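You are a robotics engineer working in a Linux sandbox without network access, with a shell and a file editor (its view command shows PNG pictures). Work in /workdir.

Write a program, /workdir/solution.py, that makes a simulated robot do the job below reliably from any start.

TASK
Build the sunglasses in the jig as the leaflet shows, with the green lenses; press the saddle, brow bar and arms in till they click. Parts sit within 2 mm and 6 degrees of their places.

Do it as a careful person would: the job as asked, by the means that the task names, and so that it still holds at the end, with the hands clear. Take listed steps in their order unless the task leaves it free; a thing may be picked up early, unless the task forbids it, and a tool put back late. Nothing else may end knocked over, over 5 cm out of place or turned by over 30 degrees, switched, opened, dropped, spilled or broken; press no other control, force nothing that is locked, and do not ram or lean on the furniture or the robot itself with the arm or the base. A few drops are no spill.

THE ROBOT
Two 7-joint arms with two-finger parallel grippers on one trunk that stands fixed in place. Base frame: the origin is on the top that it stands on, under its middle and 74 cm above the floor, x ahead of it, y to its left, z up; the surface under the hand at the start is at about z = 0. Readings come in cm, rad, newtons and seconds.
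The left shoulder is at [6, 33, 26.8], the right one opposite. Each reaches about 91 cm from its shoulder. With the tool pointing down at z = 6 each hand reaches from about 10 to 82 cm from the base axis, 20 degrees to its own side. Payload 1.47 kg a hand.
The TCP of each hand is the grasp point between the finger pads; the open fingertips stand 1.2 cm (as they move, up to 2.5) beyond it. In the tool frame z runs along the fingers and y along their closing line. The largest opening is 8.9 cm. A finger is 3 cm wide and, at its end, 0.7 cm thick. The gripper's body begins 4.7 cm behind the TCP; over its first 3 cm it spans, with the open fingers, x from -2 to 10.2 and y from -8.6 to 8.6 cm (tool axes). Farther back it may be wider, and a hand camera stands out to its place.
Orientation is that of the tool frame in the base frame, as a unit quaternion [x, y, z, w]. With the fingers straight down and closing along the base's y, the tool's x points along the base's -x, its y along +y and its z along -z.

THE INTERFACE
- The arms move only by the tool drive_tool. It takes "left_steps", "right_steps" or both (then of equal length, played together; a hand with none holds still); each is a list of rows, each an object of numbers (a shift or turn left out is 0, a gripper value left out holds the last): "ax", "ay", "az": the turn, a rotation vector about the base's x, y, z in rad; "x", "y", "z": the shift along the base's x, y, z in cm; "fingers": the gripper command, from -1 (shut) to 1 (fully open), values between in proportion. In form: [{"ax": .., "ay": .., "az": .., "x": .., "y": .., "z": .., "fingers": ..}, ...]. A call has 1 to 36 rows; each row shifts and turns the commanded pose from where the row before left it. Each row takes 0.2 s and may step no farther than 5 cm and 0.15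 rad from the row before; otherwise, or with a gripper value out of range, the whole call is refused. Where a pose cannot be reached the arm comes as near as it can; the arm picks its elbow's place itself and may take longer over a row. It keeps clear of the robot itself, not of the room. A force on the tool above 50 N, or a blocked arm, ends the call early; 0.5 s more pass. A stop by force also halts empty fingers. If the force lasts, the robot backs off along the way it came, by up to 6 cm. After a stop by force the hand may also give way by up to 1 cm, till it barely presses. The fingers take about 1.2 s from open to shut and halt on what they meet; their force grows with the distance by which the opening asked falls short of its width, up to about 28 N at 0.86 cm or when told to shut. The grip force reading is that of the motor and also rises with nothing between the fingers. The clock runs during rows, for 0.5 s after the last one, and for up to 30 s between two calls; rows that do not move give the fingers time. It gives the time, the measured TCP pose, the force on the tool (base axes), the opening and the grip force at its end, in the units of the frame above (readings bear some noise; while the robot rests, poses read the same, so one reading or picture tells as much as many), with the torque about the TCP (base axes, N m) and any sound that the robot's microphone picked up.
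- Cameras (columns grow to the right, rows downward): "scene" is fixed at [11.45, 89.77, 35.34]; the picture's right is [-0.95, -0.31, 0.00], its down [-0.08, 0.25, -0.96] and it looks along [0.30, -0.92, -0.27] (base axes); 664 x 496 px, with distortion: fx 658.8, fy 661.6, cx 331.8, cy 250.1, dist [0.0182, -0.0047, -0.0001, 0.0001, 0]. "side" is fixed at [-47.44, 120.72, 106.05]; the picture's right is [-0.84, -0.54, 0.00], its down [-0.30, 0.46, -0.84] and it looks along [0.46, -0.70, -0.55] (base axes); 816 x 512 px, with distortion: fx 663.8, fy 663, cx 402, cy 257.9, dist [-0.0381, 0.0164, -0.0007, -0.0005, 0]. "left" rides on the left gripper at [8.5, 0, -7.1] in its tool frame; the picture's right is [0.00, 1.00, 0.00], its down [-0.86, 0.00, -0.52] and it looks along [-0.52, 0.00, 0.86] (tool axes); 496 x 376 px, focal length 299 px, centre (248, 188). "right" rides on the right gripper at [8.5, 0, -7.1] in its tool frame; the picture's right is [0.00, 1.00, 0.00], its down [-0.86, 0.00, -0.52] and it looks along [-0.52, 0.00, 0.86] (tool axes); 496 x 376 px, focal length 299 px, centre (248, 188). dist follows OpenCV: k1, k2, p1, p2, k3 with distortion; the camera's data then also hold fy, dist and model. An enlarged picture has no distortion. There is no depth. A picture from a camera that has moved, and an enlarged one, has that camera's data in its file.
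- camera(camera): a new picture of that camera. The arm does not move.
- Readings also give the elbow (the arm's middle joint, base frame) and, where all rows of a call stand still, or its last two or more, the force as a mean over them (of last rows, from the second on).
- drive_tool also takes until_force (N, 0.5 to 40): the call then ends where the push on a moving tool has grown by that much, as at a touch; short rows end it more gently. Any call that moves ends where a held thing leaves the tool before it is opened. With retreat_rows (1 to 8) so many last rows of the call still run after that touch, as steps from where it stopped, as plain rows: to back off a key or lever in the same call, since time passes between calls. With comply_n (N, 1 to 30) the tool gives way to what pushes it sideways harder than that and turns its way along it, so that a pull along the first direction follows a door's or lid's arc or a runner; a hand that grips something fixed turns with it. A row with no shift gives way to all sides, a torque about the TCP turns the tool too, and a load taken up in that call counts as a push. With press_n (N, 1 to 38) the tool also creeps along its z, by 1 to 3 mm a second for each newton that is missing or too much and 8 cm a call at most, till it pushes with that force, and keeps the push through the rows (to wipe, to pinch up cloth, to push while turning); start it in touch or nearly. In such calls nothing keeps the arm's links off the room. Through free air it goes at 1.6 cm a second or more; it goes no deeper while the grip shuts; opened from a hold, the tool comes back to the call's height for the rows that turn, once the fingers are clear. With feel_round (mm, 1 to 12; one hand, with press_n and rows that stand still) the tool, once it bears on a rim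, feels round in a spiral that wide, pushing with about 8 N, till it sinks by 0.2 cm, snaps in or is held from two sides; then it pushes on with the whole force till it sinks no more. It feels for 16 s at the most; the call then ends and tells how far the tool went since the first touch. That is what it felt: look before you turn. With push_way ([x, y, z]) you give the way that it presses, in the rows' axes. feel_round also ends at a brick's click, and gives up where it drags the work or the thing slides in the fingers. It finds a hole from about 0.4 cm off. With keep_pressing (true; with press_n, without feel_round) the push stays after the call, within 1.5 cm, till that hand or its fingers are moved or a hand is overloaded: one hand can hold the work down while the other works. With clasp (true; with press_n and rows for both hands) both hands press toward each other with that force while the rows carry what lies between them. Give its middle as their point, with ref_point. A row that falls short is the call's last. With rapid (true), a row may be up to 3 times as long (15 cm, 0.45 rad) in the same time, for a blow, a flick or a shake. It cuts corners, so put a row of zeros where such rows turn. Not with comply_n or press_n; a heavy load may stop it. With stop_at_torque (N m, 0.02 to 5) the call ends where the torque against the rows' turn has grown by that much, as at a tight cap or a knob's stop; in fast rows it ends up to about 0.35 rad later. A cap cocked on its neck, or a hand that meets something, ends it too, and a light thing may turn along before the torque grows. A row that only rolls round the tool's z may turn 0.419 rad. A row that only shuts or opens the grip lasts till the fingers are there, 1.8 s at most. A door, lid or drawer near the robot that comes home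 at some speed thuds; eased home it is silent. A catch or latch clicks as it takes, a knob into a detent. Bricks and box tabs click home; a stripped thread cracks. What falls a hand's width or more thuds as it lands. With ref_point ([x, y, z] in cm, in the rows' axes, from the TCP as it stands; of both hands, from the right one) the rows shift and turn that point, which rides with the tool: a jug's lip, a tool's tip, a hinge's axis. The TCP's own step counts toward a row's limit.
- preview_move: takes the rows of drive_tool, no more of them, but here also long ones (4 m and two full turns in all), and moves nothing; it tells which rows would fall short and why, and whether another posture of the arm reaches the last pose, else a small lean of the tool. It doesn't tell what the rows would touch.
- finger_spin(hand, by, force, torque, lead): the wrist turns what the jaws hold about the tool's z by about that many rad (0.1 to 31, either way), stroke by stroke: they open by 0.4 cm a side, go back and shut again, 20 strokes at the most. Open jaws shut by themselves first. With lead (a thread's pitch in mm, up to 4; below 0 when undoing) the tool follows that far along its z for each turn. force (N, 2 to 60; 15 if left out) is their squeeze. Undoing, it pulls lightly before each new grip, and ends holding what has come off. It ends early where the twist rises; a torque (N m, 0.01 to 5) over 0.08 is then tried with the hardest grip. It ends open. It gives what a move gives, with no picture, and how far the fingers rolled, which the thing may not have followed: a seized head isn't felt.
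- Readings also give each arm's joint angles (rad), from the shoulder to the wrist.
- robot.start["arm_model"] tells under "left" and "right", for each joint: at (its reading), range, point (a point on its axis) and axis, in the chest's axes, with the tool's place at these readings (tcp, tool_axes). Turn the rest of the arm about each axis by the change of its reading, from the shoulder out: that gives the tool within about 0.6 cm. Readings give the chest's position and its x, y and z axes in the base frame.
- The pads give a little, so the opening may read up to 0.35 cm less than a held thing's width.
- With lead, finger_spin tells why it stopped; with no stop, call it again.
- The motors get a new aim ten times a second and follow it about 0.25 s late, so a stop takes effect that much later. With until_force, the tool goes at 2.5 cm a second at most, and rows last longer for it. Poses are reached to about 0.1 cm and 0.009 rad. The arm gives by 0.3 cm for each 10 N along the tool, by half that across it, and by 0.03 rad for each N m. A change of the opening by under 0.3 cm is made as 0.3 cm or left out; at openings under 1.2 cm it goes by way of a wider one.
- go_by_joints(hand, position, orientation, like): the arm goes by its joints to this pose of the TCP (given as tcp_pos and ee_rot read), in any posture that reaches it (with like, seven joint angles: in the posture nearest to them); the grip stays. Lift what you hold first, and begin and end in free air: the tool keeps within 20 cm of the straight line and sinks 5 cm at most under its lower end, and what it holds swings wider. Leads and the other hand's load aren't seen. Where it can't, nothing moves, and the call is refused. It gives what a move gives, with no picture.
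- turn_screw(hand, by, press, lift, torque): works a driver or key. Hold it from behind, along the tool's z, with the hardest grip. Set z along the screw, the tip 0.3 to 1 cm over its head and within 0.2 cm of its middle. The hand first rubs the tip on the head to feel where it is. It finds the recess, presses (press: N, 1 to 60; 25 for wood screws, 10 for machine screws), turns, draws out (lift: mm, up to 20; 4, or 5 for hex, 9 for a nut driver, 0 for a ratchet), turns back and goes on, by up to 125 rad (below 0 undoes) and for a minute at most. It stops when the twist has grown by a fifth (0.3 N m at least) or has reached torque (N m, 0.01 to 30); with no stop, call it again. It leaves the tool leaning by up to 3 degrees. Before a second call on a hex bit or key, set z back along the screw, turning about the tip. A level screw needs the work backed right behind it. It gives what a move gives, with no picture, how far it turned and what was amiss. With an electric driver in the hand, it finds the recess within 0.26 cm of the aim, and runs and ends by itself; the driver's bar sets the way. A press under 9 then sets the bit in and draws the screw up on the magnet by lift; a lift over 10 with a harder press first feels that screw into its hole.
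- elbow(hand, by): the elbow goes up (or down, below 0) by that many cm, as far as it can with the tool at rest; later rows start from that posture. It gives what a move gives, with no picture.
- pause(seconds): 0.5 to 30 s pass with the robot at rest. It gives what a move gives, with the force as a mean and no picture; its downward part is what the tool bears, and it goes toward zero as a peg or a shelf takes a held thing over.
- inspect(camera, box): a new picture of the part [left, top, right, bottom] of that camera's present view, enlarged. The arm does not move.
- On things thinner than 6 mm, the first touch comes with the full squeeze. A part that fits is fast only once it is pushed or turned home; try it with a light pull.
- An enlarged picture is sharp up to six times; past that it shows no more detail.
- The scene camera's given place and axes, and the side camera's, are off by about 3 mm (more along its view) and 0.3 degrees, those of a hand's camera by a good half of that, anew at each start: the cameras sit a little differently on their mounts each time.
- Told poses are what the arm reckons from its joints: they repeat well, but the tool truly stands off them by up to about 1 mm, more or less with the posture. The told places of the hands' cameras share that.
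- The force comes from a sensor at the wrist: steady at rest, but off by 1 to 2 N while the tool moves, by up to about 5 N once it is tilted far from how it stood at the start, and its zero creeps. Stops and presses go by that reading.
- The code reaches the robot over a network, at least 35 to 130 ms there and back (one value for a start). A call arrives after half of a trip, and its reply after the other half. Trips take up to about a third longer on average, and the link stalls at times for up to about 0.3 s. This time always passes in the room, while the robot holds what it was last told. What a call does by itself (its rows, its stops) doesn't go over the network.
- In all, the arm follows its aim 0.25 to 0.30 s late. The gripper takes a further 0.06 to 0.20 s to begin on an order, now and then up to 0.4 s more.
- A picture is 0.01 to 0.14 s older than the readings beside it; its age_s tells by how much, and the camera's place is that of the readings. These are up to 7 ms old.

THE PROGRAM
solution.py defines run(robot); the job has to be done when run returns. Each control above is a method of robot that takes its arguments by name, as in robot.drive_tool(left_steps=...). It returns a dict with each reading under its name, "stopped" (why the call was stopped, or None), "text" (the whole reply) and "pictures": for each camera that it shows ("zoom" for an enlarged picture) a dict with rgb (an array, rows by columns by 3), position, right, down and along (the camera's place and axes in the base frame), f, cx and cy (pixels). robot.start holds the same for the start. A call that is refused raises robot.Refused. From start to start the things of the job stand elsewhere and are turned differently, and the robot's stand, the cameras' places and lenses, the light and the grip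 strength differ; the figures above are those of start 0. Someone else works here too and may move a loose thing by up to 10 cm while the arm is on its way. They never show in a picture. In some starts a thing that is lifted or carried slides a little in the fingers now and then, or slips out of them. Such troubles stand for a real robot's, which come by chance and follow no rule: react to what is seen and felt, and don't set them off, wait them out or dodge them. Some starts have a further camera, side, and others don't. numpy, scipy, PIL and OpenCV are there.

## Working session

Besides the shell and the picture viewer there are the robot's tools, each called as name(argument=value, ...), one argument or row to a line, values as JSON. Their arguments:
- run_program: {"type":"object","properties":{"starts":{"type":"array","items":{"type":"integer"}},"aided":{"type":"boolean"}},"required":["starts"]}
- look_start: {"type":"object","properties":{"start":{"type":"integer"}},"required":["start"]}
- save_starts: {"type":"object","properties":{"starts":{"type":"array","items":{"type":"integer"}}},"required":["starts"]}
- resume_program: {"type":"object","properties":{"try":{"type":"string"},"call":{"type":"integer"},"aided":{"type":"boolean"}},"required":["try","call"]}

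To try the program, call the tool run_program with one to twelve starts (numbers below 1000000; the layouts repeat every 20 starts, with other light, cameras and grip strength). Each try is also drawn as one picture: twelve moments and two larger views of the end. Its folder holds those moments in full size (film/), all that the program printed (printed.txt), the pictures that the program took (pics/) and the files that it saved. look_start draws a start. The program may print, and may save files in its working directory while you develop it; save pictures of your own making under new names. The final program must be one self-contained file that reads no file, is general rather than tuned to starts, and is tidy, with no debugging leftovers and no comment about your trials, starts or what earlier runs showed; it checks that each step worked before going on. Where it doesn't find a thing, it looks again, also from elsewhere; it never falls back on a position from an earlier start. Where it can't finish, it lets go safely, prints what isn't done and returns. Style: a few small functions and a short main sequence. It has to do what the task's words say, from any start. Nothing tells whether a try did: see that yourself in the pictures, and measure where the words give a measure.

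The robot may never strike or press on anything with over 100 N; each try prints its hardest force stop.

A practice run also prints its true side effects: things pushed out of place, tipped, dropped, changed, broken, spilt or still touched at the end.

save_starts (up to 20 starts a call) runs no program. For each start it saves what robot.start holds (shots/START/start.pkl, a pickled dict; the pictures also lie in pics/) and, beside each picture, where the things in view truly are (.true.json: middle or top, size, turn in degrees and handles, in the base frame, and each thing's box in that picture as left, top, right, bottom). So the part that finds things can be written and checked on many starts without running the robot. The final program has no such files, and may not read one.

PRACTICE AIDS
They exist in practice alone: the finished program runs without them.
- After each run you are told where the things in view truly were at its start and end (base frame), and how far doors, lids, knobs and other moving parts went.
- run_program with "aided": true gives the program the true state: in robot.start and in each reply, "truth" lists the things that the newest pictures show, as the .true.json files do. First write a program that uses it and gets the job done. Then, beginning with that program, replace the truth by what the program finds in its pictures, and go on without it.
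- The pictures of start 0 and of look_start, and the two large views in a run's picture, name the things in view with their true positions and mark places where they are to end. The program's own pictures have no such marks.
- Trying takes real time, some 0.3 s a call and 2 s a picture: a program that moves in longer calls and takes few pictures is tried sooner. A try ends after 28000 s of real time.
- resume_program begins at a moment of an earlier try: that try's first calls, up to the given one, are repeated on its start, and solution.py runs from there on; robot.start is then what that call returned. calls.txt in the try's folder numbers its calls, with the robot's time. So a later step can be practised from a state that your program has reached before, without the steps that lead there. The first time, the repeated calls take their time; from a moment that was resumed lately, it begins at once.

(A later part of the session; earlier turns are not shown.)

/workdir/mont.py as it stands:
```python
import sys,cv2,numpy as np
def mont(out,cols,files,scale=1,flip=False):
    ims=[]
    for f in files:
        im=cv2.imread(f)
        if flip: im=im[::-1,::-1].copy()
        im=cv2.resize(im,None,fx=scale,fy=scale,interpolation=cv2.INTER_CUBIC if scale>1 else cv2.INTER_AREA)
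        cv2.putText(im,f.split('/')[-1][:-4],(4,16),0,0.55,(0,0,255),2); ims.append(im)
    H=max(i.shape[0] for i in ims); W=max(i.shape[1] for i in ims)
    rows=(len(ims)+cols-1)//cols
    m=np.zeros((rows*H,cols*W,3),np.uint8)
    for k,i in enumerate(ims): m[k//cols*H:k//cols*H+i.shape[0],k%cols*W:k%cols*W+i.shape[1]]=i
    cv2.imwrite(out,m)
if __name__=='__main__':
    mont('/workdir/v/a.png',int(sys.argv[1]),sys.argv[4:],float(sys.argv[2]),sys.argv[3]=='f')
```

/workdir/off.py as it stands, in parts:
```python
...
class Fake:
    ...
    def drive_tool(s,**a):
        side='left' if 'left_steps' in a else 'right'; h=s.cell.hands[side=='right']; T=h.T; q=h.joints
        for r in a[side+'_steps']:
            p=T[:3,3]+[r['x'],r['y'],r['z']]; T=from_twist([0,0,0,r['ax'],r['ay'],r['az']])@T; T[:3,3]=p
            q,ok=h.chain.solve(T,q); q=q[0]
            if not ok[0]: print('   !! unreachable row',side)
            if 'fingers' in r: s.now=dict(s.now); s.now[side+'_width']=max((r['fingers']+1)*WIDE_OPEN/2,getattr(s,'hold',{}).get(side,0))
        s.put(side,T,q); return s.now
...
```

View /workdir/runs/027_start0/film.png

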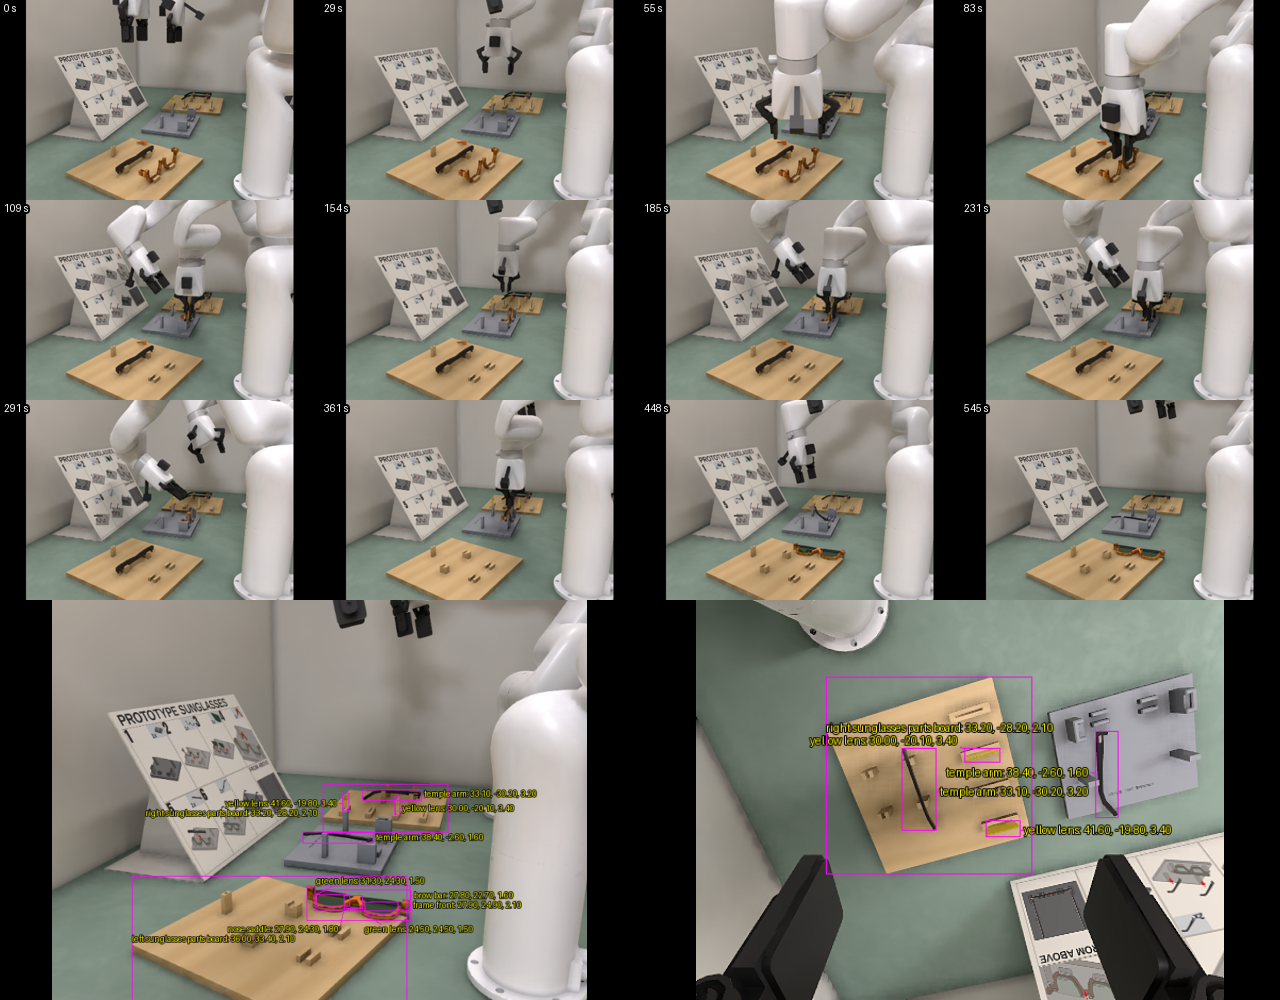

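```bash
cd /workdir; cat > solution.py <<'E'
import numpy as np, cv2
def run(robot):
    s=robot.start
    print(s['text'][:900])
    for cam in ('left','right'):
        p=robot.camera(camera=cam)['pictures'][cam]
    r=robot.inspect(camera='left',box=[170,200,330,321])
    r=robot.inspect(camera='scene',box=[330,190,490,310])
    r=robot.drive_tool(left_steps=[dict(z=0.5)]*2)
    print(r['text'][:600])
    r=robot.inspect(camera='left',box=[170,200,330,321])
    r=robot.inspect(camera='scene',box=[330,190,490,310])
E
```

```text
(no output)
```

resume_program(
  try="027_start0",
  call=224,
)

```text
start 0: the program ran to its end; ended at 362 s after 7 calls; force stops 0; side effects: brow bar is still touched; picture: runs/028_start0/film.png
truly, at the start (base frame, cm): frame front middle [29.3, 35.3, 3.1], turned -106.0 degrees; green lens middle [24.2, -20.4, 3.4], turned -88.0 degrees; green lens middle [35.8, -20.0, 3.4], turned -88.0 degrees; nose saddle middle [39.6, 21.0, 1.5], turned -125.0 degrees; brow bar middle [36.5, 33.2, 2.9], turned -106.0 degrees; temple arm middle [33.2, -30.3, 3.2], turned -88.0 degrees; temple arm middle [33.4, -36.5, 3.2], turned -88.0 degrees; yellow lens middle [41.6, -19.9, 3.4], turned -88.0 degrees; yellow lens middle [30.0, -20.2, 3.4], turned -88.0 degrees; frame jig middle [35.9, 0.5, 2.9], turned -90.0 degrees; left sunglasses parts board middle [36.0, 33.4, 2.1], turned -106.0 degrees; sunglasses leaflet middle [62.9, 0.5, 13.3], turned -90.0 degrees; right sunglasses parts board middle [33.3, -28.3, 2.1], turned -88.0 degrees
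truly, at the end (base frame, cm): frame front middle [30.2, 0.7, 4.2], turned -90.0 degrees; green lens middle [29.6, 4.1, 4.6], turned 90.0 degrees; green lens middle [29.6, -2.8, 4.6], turned -90.0 degrees; nose saddle middle [29.9, 0.7, 4.7], turned -90.0 degrees; brow bar middle [29.6, 0.7, 6.3], turned -90.0 degrees; temple arm middle [33.1, -30.3, 3.2], turned -88.0 degrees; temple arm middle [33.3, -36.5, 3.2], turned -88.0 degrees; frame jig middle [35.6, 0.7, 2.9], turned -90.0 degrees; yellow lens middle [30.0, -20.2, 3.4], turned -88.0 degrees; yellow lens middle [41.5, -19.8, 3.4], turned -88.0 degrees; right sunglasses parts board middle [33.2, -28.3, 2.1], turned -88.0 degrees; sunglasses leaflet middle [62.9, 0.5, 13.3], turned -90.0 degrees; left sunglasses parts board middle [36.0, 33.4, 2.1], turned -106.0 degrees
time: 360.2
left_tcp_pos: [29.72, 0.65, 9.04]
left_ee_rot: [0.702, 0.712, 0.001, 0.001]
left_ft_force: [-3.8, 4.8, 12.8]
left_mean force: [-3.2, 3.88, 10.42]
left_wrist_torque: [0.15, 0.09, 0.01]
left_width: 0.0
left_grasp_force: 21.8
left_joint angles: [0.867, 0.005, 0.072, 2.48, -0.005, 0.656, 2.527]
left_elbow: [9.2, 28.72, 56.1]
right_tcp_pos: [28.29, -22.59, 39.69]
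right_ee_rot: [0.13, 0.985, 0.016, -0.115]
right_ft_force: [-0.2, 0.5, 0.4]
right_mean force: [-0.25, 0.51, 0.43]
right_wrist_torque: [-0.07, -0.03, 0.0]
right_width: 8.87
right_grasp_force: 0.0
right_joint angles: [0.34, -0.581, -0.026, 2.056, 0.12, 1.857, -2.536]
right_elbow: [-4.98, -37.02, 54.2]
left joints allow a turn about the tool's z of: [5.585, -0.524]
chest position: [-0.0, -0.0, 26.81]
chest axes: [[1.0, 0.0, 0.0001], [0.0, 1.0, 0.0], [-0.0001, 0.0, 1.0]]
heard: snap
time: 361.7
left_tcp_pos: [29.69, 0.69, 9.56]
left_ee_rot: [0.702, 0.712, 0.001, 0.002]
left_ft_force: [-0.2, -0.2, -0.2]
left_wrist_torque: [0.02, -0.03, 0.0]
left_width: 0.0
left_grasp_force: 22.5
left_joint angles: [0.866, -0.01, 0.073, 2.478, -0.003, 0.67, 2.525]
left_elbow: [8.88, 29.0, 56.19]
right_tcp_pos: [28.3, -22.59, 39.69]
right_ee_rot: [0.13, 0.985, 0.016, -0.115]
right_ft_force: [-0.1, 0.5, 0.5]
right_wrist_torque: [-0.08, -0.02, 0.01]
right_width: 8.87
right_grasp_force: 0.0
right_joint angles: [0.34, -0.579, -0.026, 2.056, 0.12, 1.857, -2.536]
right_elbow: [-4.98, -37.02, 54.2]
```

```bash
cd /workdir; ls runs/028_start0/pics; python mont.py 3 1 n runs/028_start0/pics/*.png
```

```text
260_left.json
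260_left.png
261_right.json
261_right.png
262_zoom.json
262_zoom.png
263_zoom.json
263_zoom.png
266_zoom.json
266_zoom.png
267_zoom.json
267_zoom.png
```

View /workdir/v/a.png

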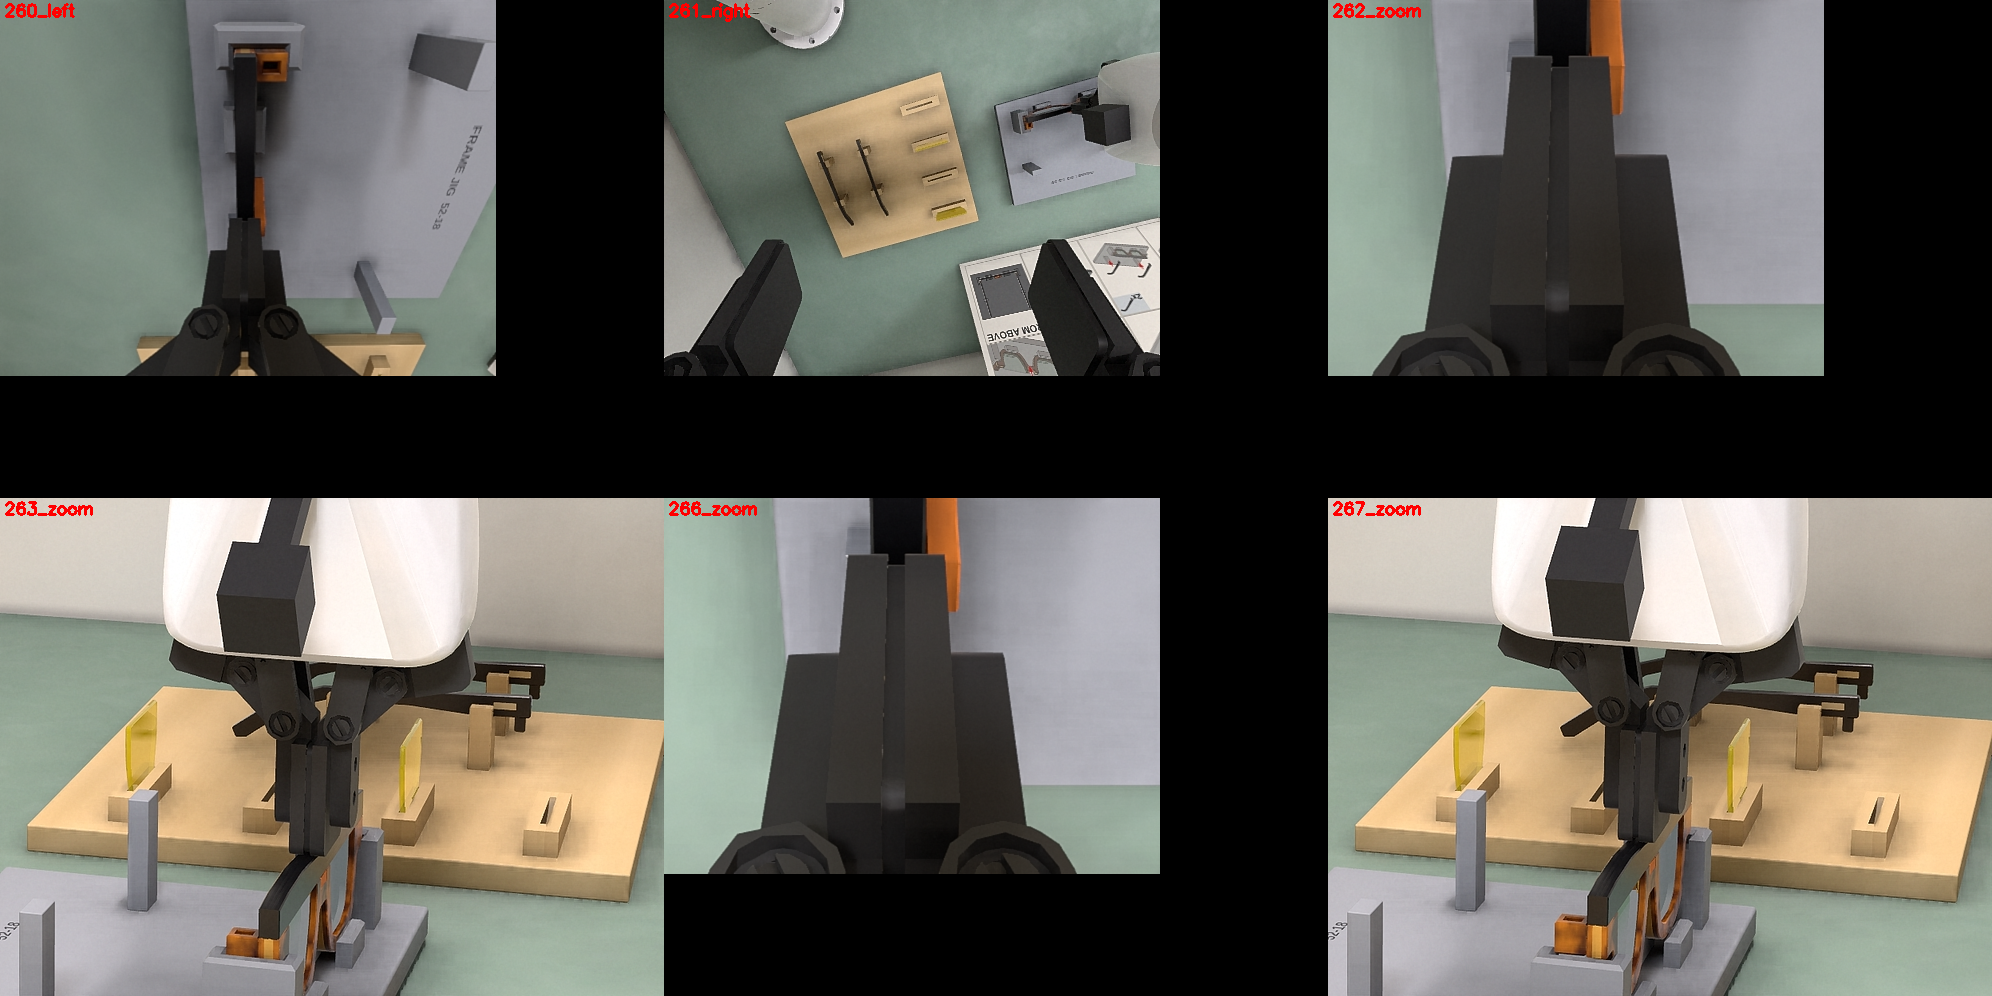

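```bash
cd /workdir; cat > solution.py <<'E'
import numpy as np, cv2
def show(r): print(r['left_tcp_pos'], r['left_ft_force'], r['left_width'], r['left_grasp_force'], [l for l in r['text'].split('\n') if 'heard' in l or 'stop' in l])
def run(robot):
    show(robot.start)
    show(robot.drive_tool(left_steps=[dict(z=1)]))
    show(robot.drive_tool(left_steps=[dict(fingers=2*0.15/8.87-1)]))
    show(robot.drive_tool(left_steps=[dict(z=-1)]))
    show(robot.drive_tool(left_steps=[dict()]*8, press_n=12, push_way=[0,0,-1]))
    show(robot.drive_tool(left_steps=[dict()]*8, press_n=25, push_way=[0,0,-1]))
    show(robot.drive_tool(left_steps=[dict()]*8, press_n=38, push_way=[0,0,-1]))
    for i in range(6): show(robot.drive_tool(left_steps=[dict(z=0.4)]))
    r=robot.inspect(camera='scene',box=[330,190,490,310])
E
```

```text
(no output)
```

resume_program(
  try="027_start0",
  call=223,
)

```text
start 0: the program ran to its end; ended at 373 s after 13 calls; force stops 0; side effects: none; picture: runs/029_start0/film.png
truly, at the start (base frame, cm): frame front middle [29.3, 35.3, 3.1], turned -106.0 degrees; green lens middle [24.2, -20.4, 3.4], turned -88.0 degrees; green lens middle [35.8, -20.0, 3.4], turned -88.0 degrees; nose saddle middle [39.6, 21.0, 1.5], turned -125.0 degrees; brow bar middle [36.5, 33.2, 2.9], turned -106.0 degrees; temple arm middle [33.2, -30.3, 3.2], turned -88.0 degrees; temple arm middle [33.4, -36.5, 3.2], turned -88.0 degrees; yellow lens middle [41.6, -19.9, 3.4], turned -88.0 degrees; yellow lens middle [30.0, -20.2, 3.4], turned -88.0 degrees; frame jig middle [35.9, 0.5, 2.9], turned -90.0 degrees; left sunglasses parts board middle [36.0, 33.4, 2.1], turned -106.0 degrees; sunglasses leaflet middle [62.9, 0.5, 13.3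], turned -90.0 degrees; right sunglasses parts board middle [33.3, -28.3, 2.1], turned -88.0 degrees
truly, at the end (base frame, cm): frame front middle [30.2, 0.7, 3.7], turned -89.0 degrees; green lens middle [29.6, 4.1, 4.1], turned 91.0 degrees; green lens middle [29.6, -2.8, 4.1], turned -89.0 degrees; nose saddle middle [29.9, 0.7, 4.2], turned -90.0 degrees; brow bar middle [29.6, 0.7, 5.9], turned -89.0 degrees; temple arm middle [33.1, -30.3, 3.2], turned -88.0 degrees; temple arm middle [33.3, -36.5, 3.2], turned -88.0 degrees; frame jig middle [35.6, 0.7, 2.9], turned -90.0 degrees; yellow lens middle [30.0, -20.2, 3.4], turned -88.0 degrees; yellow lens middle [41.5, -19.8, 3.4], turned -88.0 degrees; right sunglasses parts board middle [33.2, -28.3, 2.1], turned -88.0 degrees; sunglasses leaflet middle [62.9, 0.5, 13.3], turned -90.0 degrees; left sunglasses parts board middle [36.0, 33.4, 2.1], turned -106.0 degrees
[29.7, 0.66, 9.66] [0.0, -0.3, 0.0] 0.0 20.7 []
[29.67, 0.7, 10.69] [-0.2, -0.2, -0.1] 0.0 20.9 []
[29.67, 0.69, 10.68] [0.0, -0.1, -0.1] 0.0 20.9 []
[29.65, 0.73, 9.66] [-0.1, -0.1, 0.1] 0.0 21.0 []
[29.7, 0.68, 9.05] [-3.7, 4.7, 12.8] 0.0 22.3 ['heard: snap']
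[29.71, 0.67, 9.03] [-8.1, 10.4, 26.7] 0.0 22.2 []
[29.72, 0.67, 9.01] [-12.1, 16.4, 40.6] 0.0 21.8 []
[29.71, 0.67, 9.03] [-8.0, 9.8, 28.2] 0.0 22.2 []
[29.71, 0.67, 9.03] [-5.7, 6.8, 21.3] 0.0 22.2 []
[29.71, 0.67, 9.04] [-3.9, 5.2, 13.3] 0.0 22.3 []
[29.7, 0.67, 9.06] [-1.3, 1.3, 4.4] 0.0 21.9 []
[29.67, 0.66, 9.35] [0.0, -0.1, 0.1] 0.0 20.7 []
[29.7, 0.66, 9.77] [-0.1, -0.4, 0.0] 0.0 20.6 []
```

```bash
cd /workdir; cat > solution.py <<'E'
import numpy as np, cv2
def show(r): print(r['time'], r['left_tcp_pos'], r['left_ee_rot'], r['left_ft_force'], r['left_width'], r['left_grasp_force'], [l for l in r['text'].split('\n') if 'heard' in l or 'stop' in l])
def run(robot):
    show(robot.start)
    show(robot.drive_tool(left_steps=[dict(z=1)]))
    show(robot.drive_tool(left_steps=[dict(fingers=2*1.5/8.87-1)]))
    show(robot.drive_tool(left_steps=[dict(fingers=2*0.25/8.87-1)]))
    show(robot.drive_tool(left_steps=[dict(z=-1)]))
    show(robot.drive_tool(left_steps=[dict()]*8, press_n=12, push_way=[0,0,-1]))
    show(robot.drive_tool(left_steps=[dict(z=0.7)]*2))
    r=robot.inspect(camera='scene',box=[330,190,490,310])
    show(robot.drive_tool(left_steps=[dict(z=-0.3)]*2))
    show(robot.drive_tool(left_steps=[dict()]*8, press_n=12, push_way=[0,0,-1], comply_n=2))
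    show(robot.drive_tool(left_steps=[dict()]*8, press_n=25, push_way=[0,0,-1], comply_n=2))
    show(robot.drive_tool(left_steps=[dict()]*8, press_n=38, push_way=[0,0,-1], comply_n=2))
    for i in range(3): show(robot.drive_tool(left_steps=[dict(z=0.8)]))
    r=robot.inspect(camera='scene',box=[330,190,490,310])
E
```

```text
(no output)
```

resume_program(
  try="027_start0",
  call=223,
)

```text
start 0: the program ran to its end; ended at 377 s after 15 calls; force stops 0; side effects: none; picture: runs/030_start0/film.png
truly, at the start (base frame, cm): frame front middle [29.3, 35.3, 3.1], turned -106.0 degrees; green lens middle [24.2, -20.4, 3.4], turned -88.0 degrees; green lens middle [35.8, -20.0, 3.4], turned -88.0 degrees; nose saddle middle [39.6, 21.0, 1.5], turned -125.0 degrees; brow bar middle [36.5, 33.2, 2.9], turned -106.0 degrees; temple arm middle [33.2, -30.3, 3.2], turned -88.0 degrees; temple arm middle [33.4, -36.5, 3.2], turned -88.0 degrees; yellow lens middle [41.6, -19.9, 3.4], turned -88.0 degrees; yellow lens middle [30.0, -20.2, 3.4], turned -88.0 degrees; frame jig middle [35.9, 0.5, 2.9], turned -90.0 degrees; left sunglasses parts board middle [36.0, 33.4, 2.1], turned -106.0 degrees; sunglasses leaflet middle [62.9, 0.5, 13.3], turned -90.0 degrees; right sunglasses parts board middle [33.3, -28.3, 2.1], turned -88.0 degrees
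truly, at the end (base frame, cm): frame front middle [29.9, 0.9, 3.7], turned -90.0 degrees; green lens middle [29.4, 4.3, 4.1], turned 90.0 degrees; green lens middle [29.4, -2.6, 4.1], turned -90.0 degrees; nose saddle middle [29.7, 0.9, 4.2], turned -90.0 degrees; brow bar middle [29.4, 0.9, 5.9], turned -90.0 degrees; temple arm middle [33.1, -30.3, 3.2], turned -88.0 degrees; temple arm middle [33.3, -36.5, 3.2], turned -88.0 degrees; frame jig middle [35.5, 0.8, 2.9], turned -90.0 degrees; yellow lens middle [30.0, -20.2, 3.4], turned -88.0 degrees; yellow lens middle [41.5, -19.8, 3.4], turned -88.0 degrees; right sunglasses parts board middle [33.2, -28.3, 2.1], turned -88.0 degrees; sunglasses leaflet middle [62.9, 0.5, 13.3], turned -90.0 degrees; left sunglasses parts board middle [36.0, 33.4, 2.1], turned -106.0 degrees
357.9 [29.7, 0.66, 9.66] [0.702, 0.712, 0.001, 0.001] [0.0, -0.3, 0.0] 0.0 20.7 []
358.8 [29.67, 0.7, 10.69] [0.702, 0.712, 0.001, 0.002] [-0.2, -0.2, -0.1] 0.0 20.9 []
360.1 [29.67, 0.7, 10.69] [0.702, 0.712, 0.001, 0.002] [-0.1, -0.2, -0.1] 1.48 0.0 []
361.1 [29.67, 0.7, 10.69] [0.702, 0.712, 0.001, 0.002] [0.0, -0.2, 0.0] 0.2 0.0 []
362.0 [29.71, 0.7, 9.66] [0.702, 0.712, 0.001, 0.002] [0.0, -0.4, 0.0] 0.2 0.1 []
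364.2 [29.72, 0.59, 9.05] [0.702, 0.712, 0.001, 0.003] [-3.4, 3.4, 13.7] 0.0 22.2 ['heard: snap']
365.3 [29.66, 0.74, 9.87] [0.702, 0.712, 0.001, 0.002] [0.0, -0.2, -0.4] 0.0 21.8 []
366.1 [29.66, 0.69, 9.68] [0.702, 0.712, 0.001, 0.001] [-0.1, -0.1, 0.3] 0.2 0.0 ['stopped in row 1 (left hand): the held thing left the tool; the commanded pose is now the measured one']
368.3 [29.66, 0.68, 9.03] [0.702, 0.712, 0.0, 0.006] [-1.0, 0.8, 13.0] 0.0 22.0 []
370.6 [29.68, 0.68, 9.01] [0.702, 0.712, 0.0, 0.006] [-1.0, 0.3, 24.6] 0.0 21.9 []
372.9 [29.67, 0.68, 8.99] [0.702, 0.712, 0.002, 0.007] [0.3, 0.3, 36.0] 0.0 21.7 []
373.8 [29.59, 0.72, 9.02] [0.702, 0.712, 0.001, 0.006] [2.4, -4.3, 21.3] 0.0 22.0 []
375.6 [29.36, 1.07, 9.07] [0.703, 0.711, 0.006, 0.0] [2.6, -3.1, 7.9] 0.0 8.4 []
376.6 [29.07, 1.53, 9.29] [0.7, 0.714, 0.005, -0.009] [-0.1, -0.4, 0.0] 0.2 0.2 ['stopped in row 1 (left hand): the held thing left the tool; the commanded pose is now the measured one']
```

```bash
cd /workdir; sed -n '8,94p' runs/027_start0/printed.txt | grep -E ">>|meas|=====" | cut -c1-215 | sed 's/; cp now lies on the row.s line, as far along as the tool got//'
```

```text
   68/  49 #36  ===== frame front state 36
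   99/  91 #54   meas d005_front [0.6] moved [-0.01 -0.   -0.03 -0.11 -0.1   0.05] vs seat [-0.11  0.1   6.42  0.08 -0.05  0.12] jig [ 0.04 -0.05  0.03 -0.02]
  104/ 100 #58   meas d006_front [0.58] moved [ 0.    0.02 -0.02  0.47 -0.05  0.06] vs seat [ 0.07  0.06  1.    0.54 -0.08  0.25] jig [ 0.   -0.01  0.02 -0.07]
  110/ 112 #64   >> drive_tool {'until_force': 3} stopped in row 4 (left hand): FORCE [30.    0.49  6.45] [ 0.  -0.1 -0.1]
  111/ 148 #65   >> drive_tool {'press_n': 10, 'feel_round': 2} the left tool went since the first touch: [-0.31, 0.25, -0.19] [29.71  0.74  6.18] [-4.9  0.6  5.7]
  129/ 152 #67   meas d007_front [0.43, 0.44] moved [0.03 0.07 0.07 0.12 0.68 0.28] vs seat [-0.02  0.02 -0.04  0.12  0.04  0.  ] jig [-0.18 -0.21  0.    0.37]
  135/ 161 #72  meas d008_front [0.59] moved [-0.04 -0.02  0.    0.39  0.1  -0.04] vs seat [-0.03  0.05 -0.03  0.5   0.1  -0.1 ] jig [-0.04 -0.05 -0.01  0.05]
  135/ 161 #72  ===== green lens state 72
  172/ 191 #94   meas d011_lens [0.53] moved [-0.01  0.01 -0.01  1.25  0.27 -0.76] vs seat [ 0.05  0.18  9.19  1.38  0.2  -0.8 ] jig [-0.01 -0.03  0.01 -0.09]
  176/ 197 #98   meas d012_lens [0.55] moved [ 0.12 -0.06 -0.06 -1.7  -0.58  0.23] vs seat [ 0.1  -0.05  3.72 -1.63 -0.6   0.31] jig [-0.   -0.02  0.02  0.1 ]
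  177/ 201 #100   >> drive_tool {'until_force': 3} stopped in row 11 (right hand): FORCE [29.72 -2.59  7.97] [-0.7  0.2  0.4]
  180/ 206 #101   >> drive_tool {'press_n': 10, 'feel_round': 2} the right tool went since the first touch: [-0.03, -0.14, -1.2] | stopped in row 3 (right hand): it sank and bears again, or is held from two sides; c
  183/ 208 #103   meas d013_lens [0.58] moved [-0.08 -0.    0.07 -0.63  0.85  0.1 ] vs seat [-0.05 -0.07 -0.02 -1.02  0.7  -0.09] jig [ 0.   -0.02 -0.01  0.06]
  187/ 212 #108  meas d014_lens [0.75] moved [ 0.02  0.01  0.01 -0.35 -0.48  0.64] vs seat [-0.03 -0.06 -0.01 -1.32  0.25  0.5 ] jig [-0.   -0.   -0.01  0.02]
  187/ 212 #108  ===== green lens state 108
  222/ 245 #129   meas d017_lens [0.51] moved [-0.05  0.07  0.05  0.45 -0.01 -0.5 ] vs seat [-0.03  0.04  9.26  0.5  -0.19 -0.65] jig [ 0.03  0.02  0.   -0.06]
  226/ 250 #133   meas d018_lens [0.48, 0.0] moved [ 0.05 -0.03  0.02 -0.42 -0.54  0.32] vs seat [ 0.02  0.01  3.71 -0.59 -0.49  0.14] jig [ 0.01 -0.   -0.05  0.04]
  228/ 258 #136   >> drive_tool {'until_force': 3} stopped in row 13 (right hand): FORCE [29.69  4.22  6.89] [-1.   0.7  1.1]
  231/ 260 #138   meas d019_lens [0.59] moved [-0.02  0.03 -0.07  0.3  -0.06  0.01] vs seat [ 0.02  0.05  0.1   0.55  0.18 -0.37] jig [-0.03 -0.01  0.04 -0.03]
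  236/ 265 #143  meas d020_lens [0.75] moved [-0.   -0.03 -0.12  0.13 -0.34  0.35] vs seat [ 0.02  0.01 -0.02  0.61 -0.18 -0.01] jig [0.   0.01 0.   0.01]
  236/ 265 #143  ===== nose saddle state 143
  275/ 295 #166   meas d023_saddle [0.63] moved [ 0.01 -0.03  0.07 -0.71 -0.54  1.  ] vs seat [ 0.03  0.69  6.62 -0.84 -0.82  0.73] jig [-0.02  0.01 -0.01 -0.09]
  278/ 299 #170   meas d024_saddle [0.67] moved [-0.04 -0.04 -0.03  0.72 -0.57 -0.35] vs seat [ 0.01  0.67  1.04  0.68 -0.64 -0.13] jig [-0.01  0.    0.07 -0.07]
  280/ 303 #172   >> drive_tool {'until_force': 3} stopped in row 4 (left hand): FORCE [32.24  0.75  6.8 ] [ 1.2 -0.1  2.9]
  282/ 304 #174   meas d025_saddle [0.71] moved [-0.01 -0.01  0.03 -0.71  0.32 -0.19] vs seat [-0.03  0.02  0.11 -0.78  0.22 -0.14] jig [ 0.    0.03  0.05 -0.15]
  304/ 329 #187   >> drive_tool {'press_n': 25} heard: snap [29.87  0.72  7.99] [-7.2  8.2 26.2]
  307/ 330 #188  ===== brow bar state 188
```

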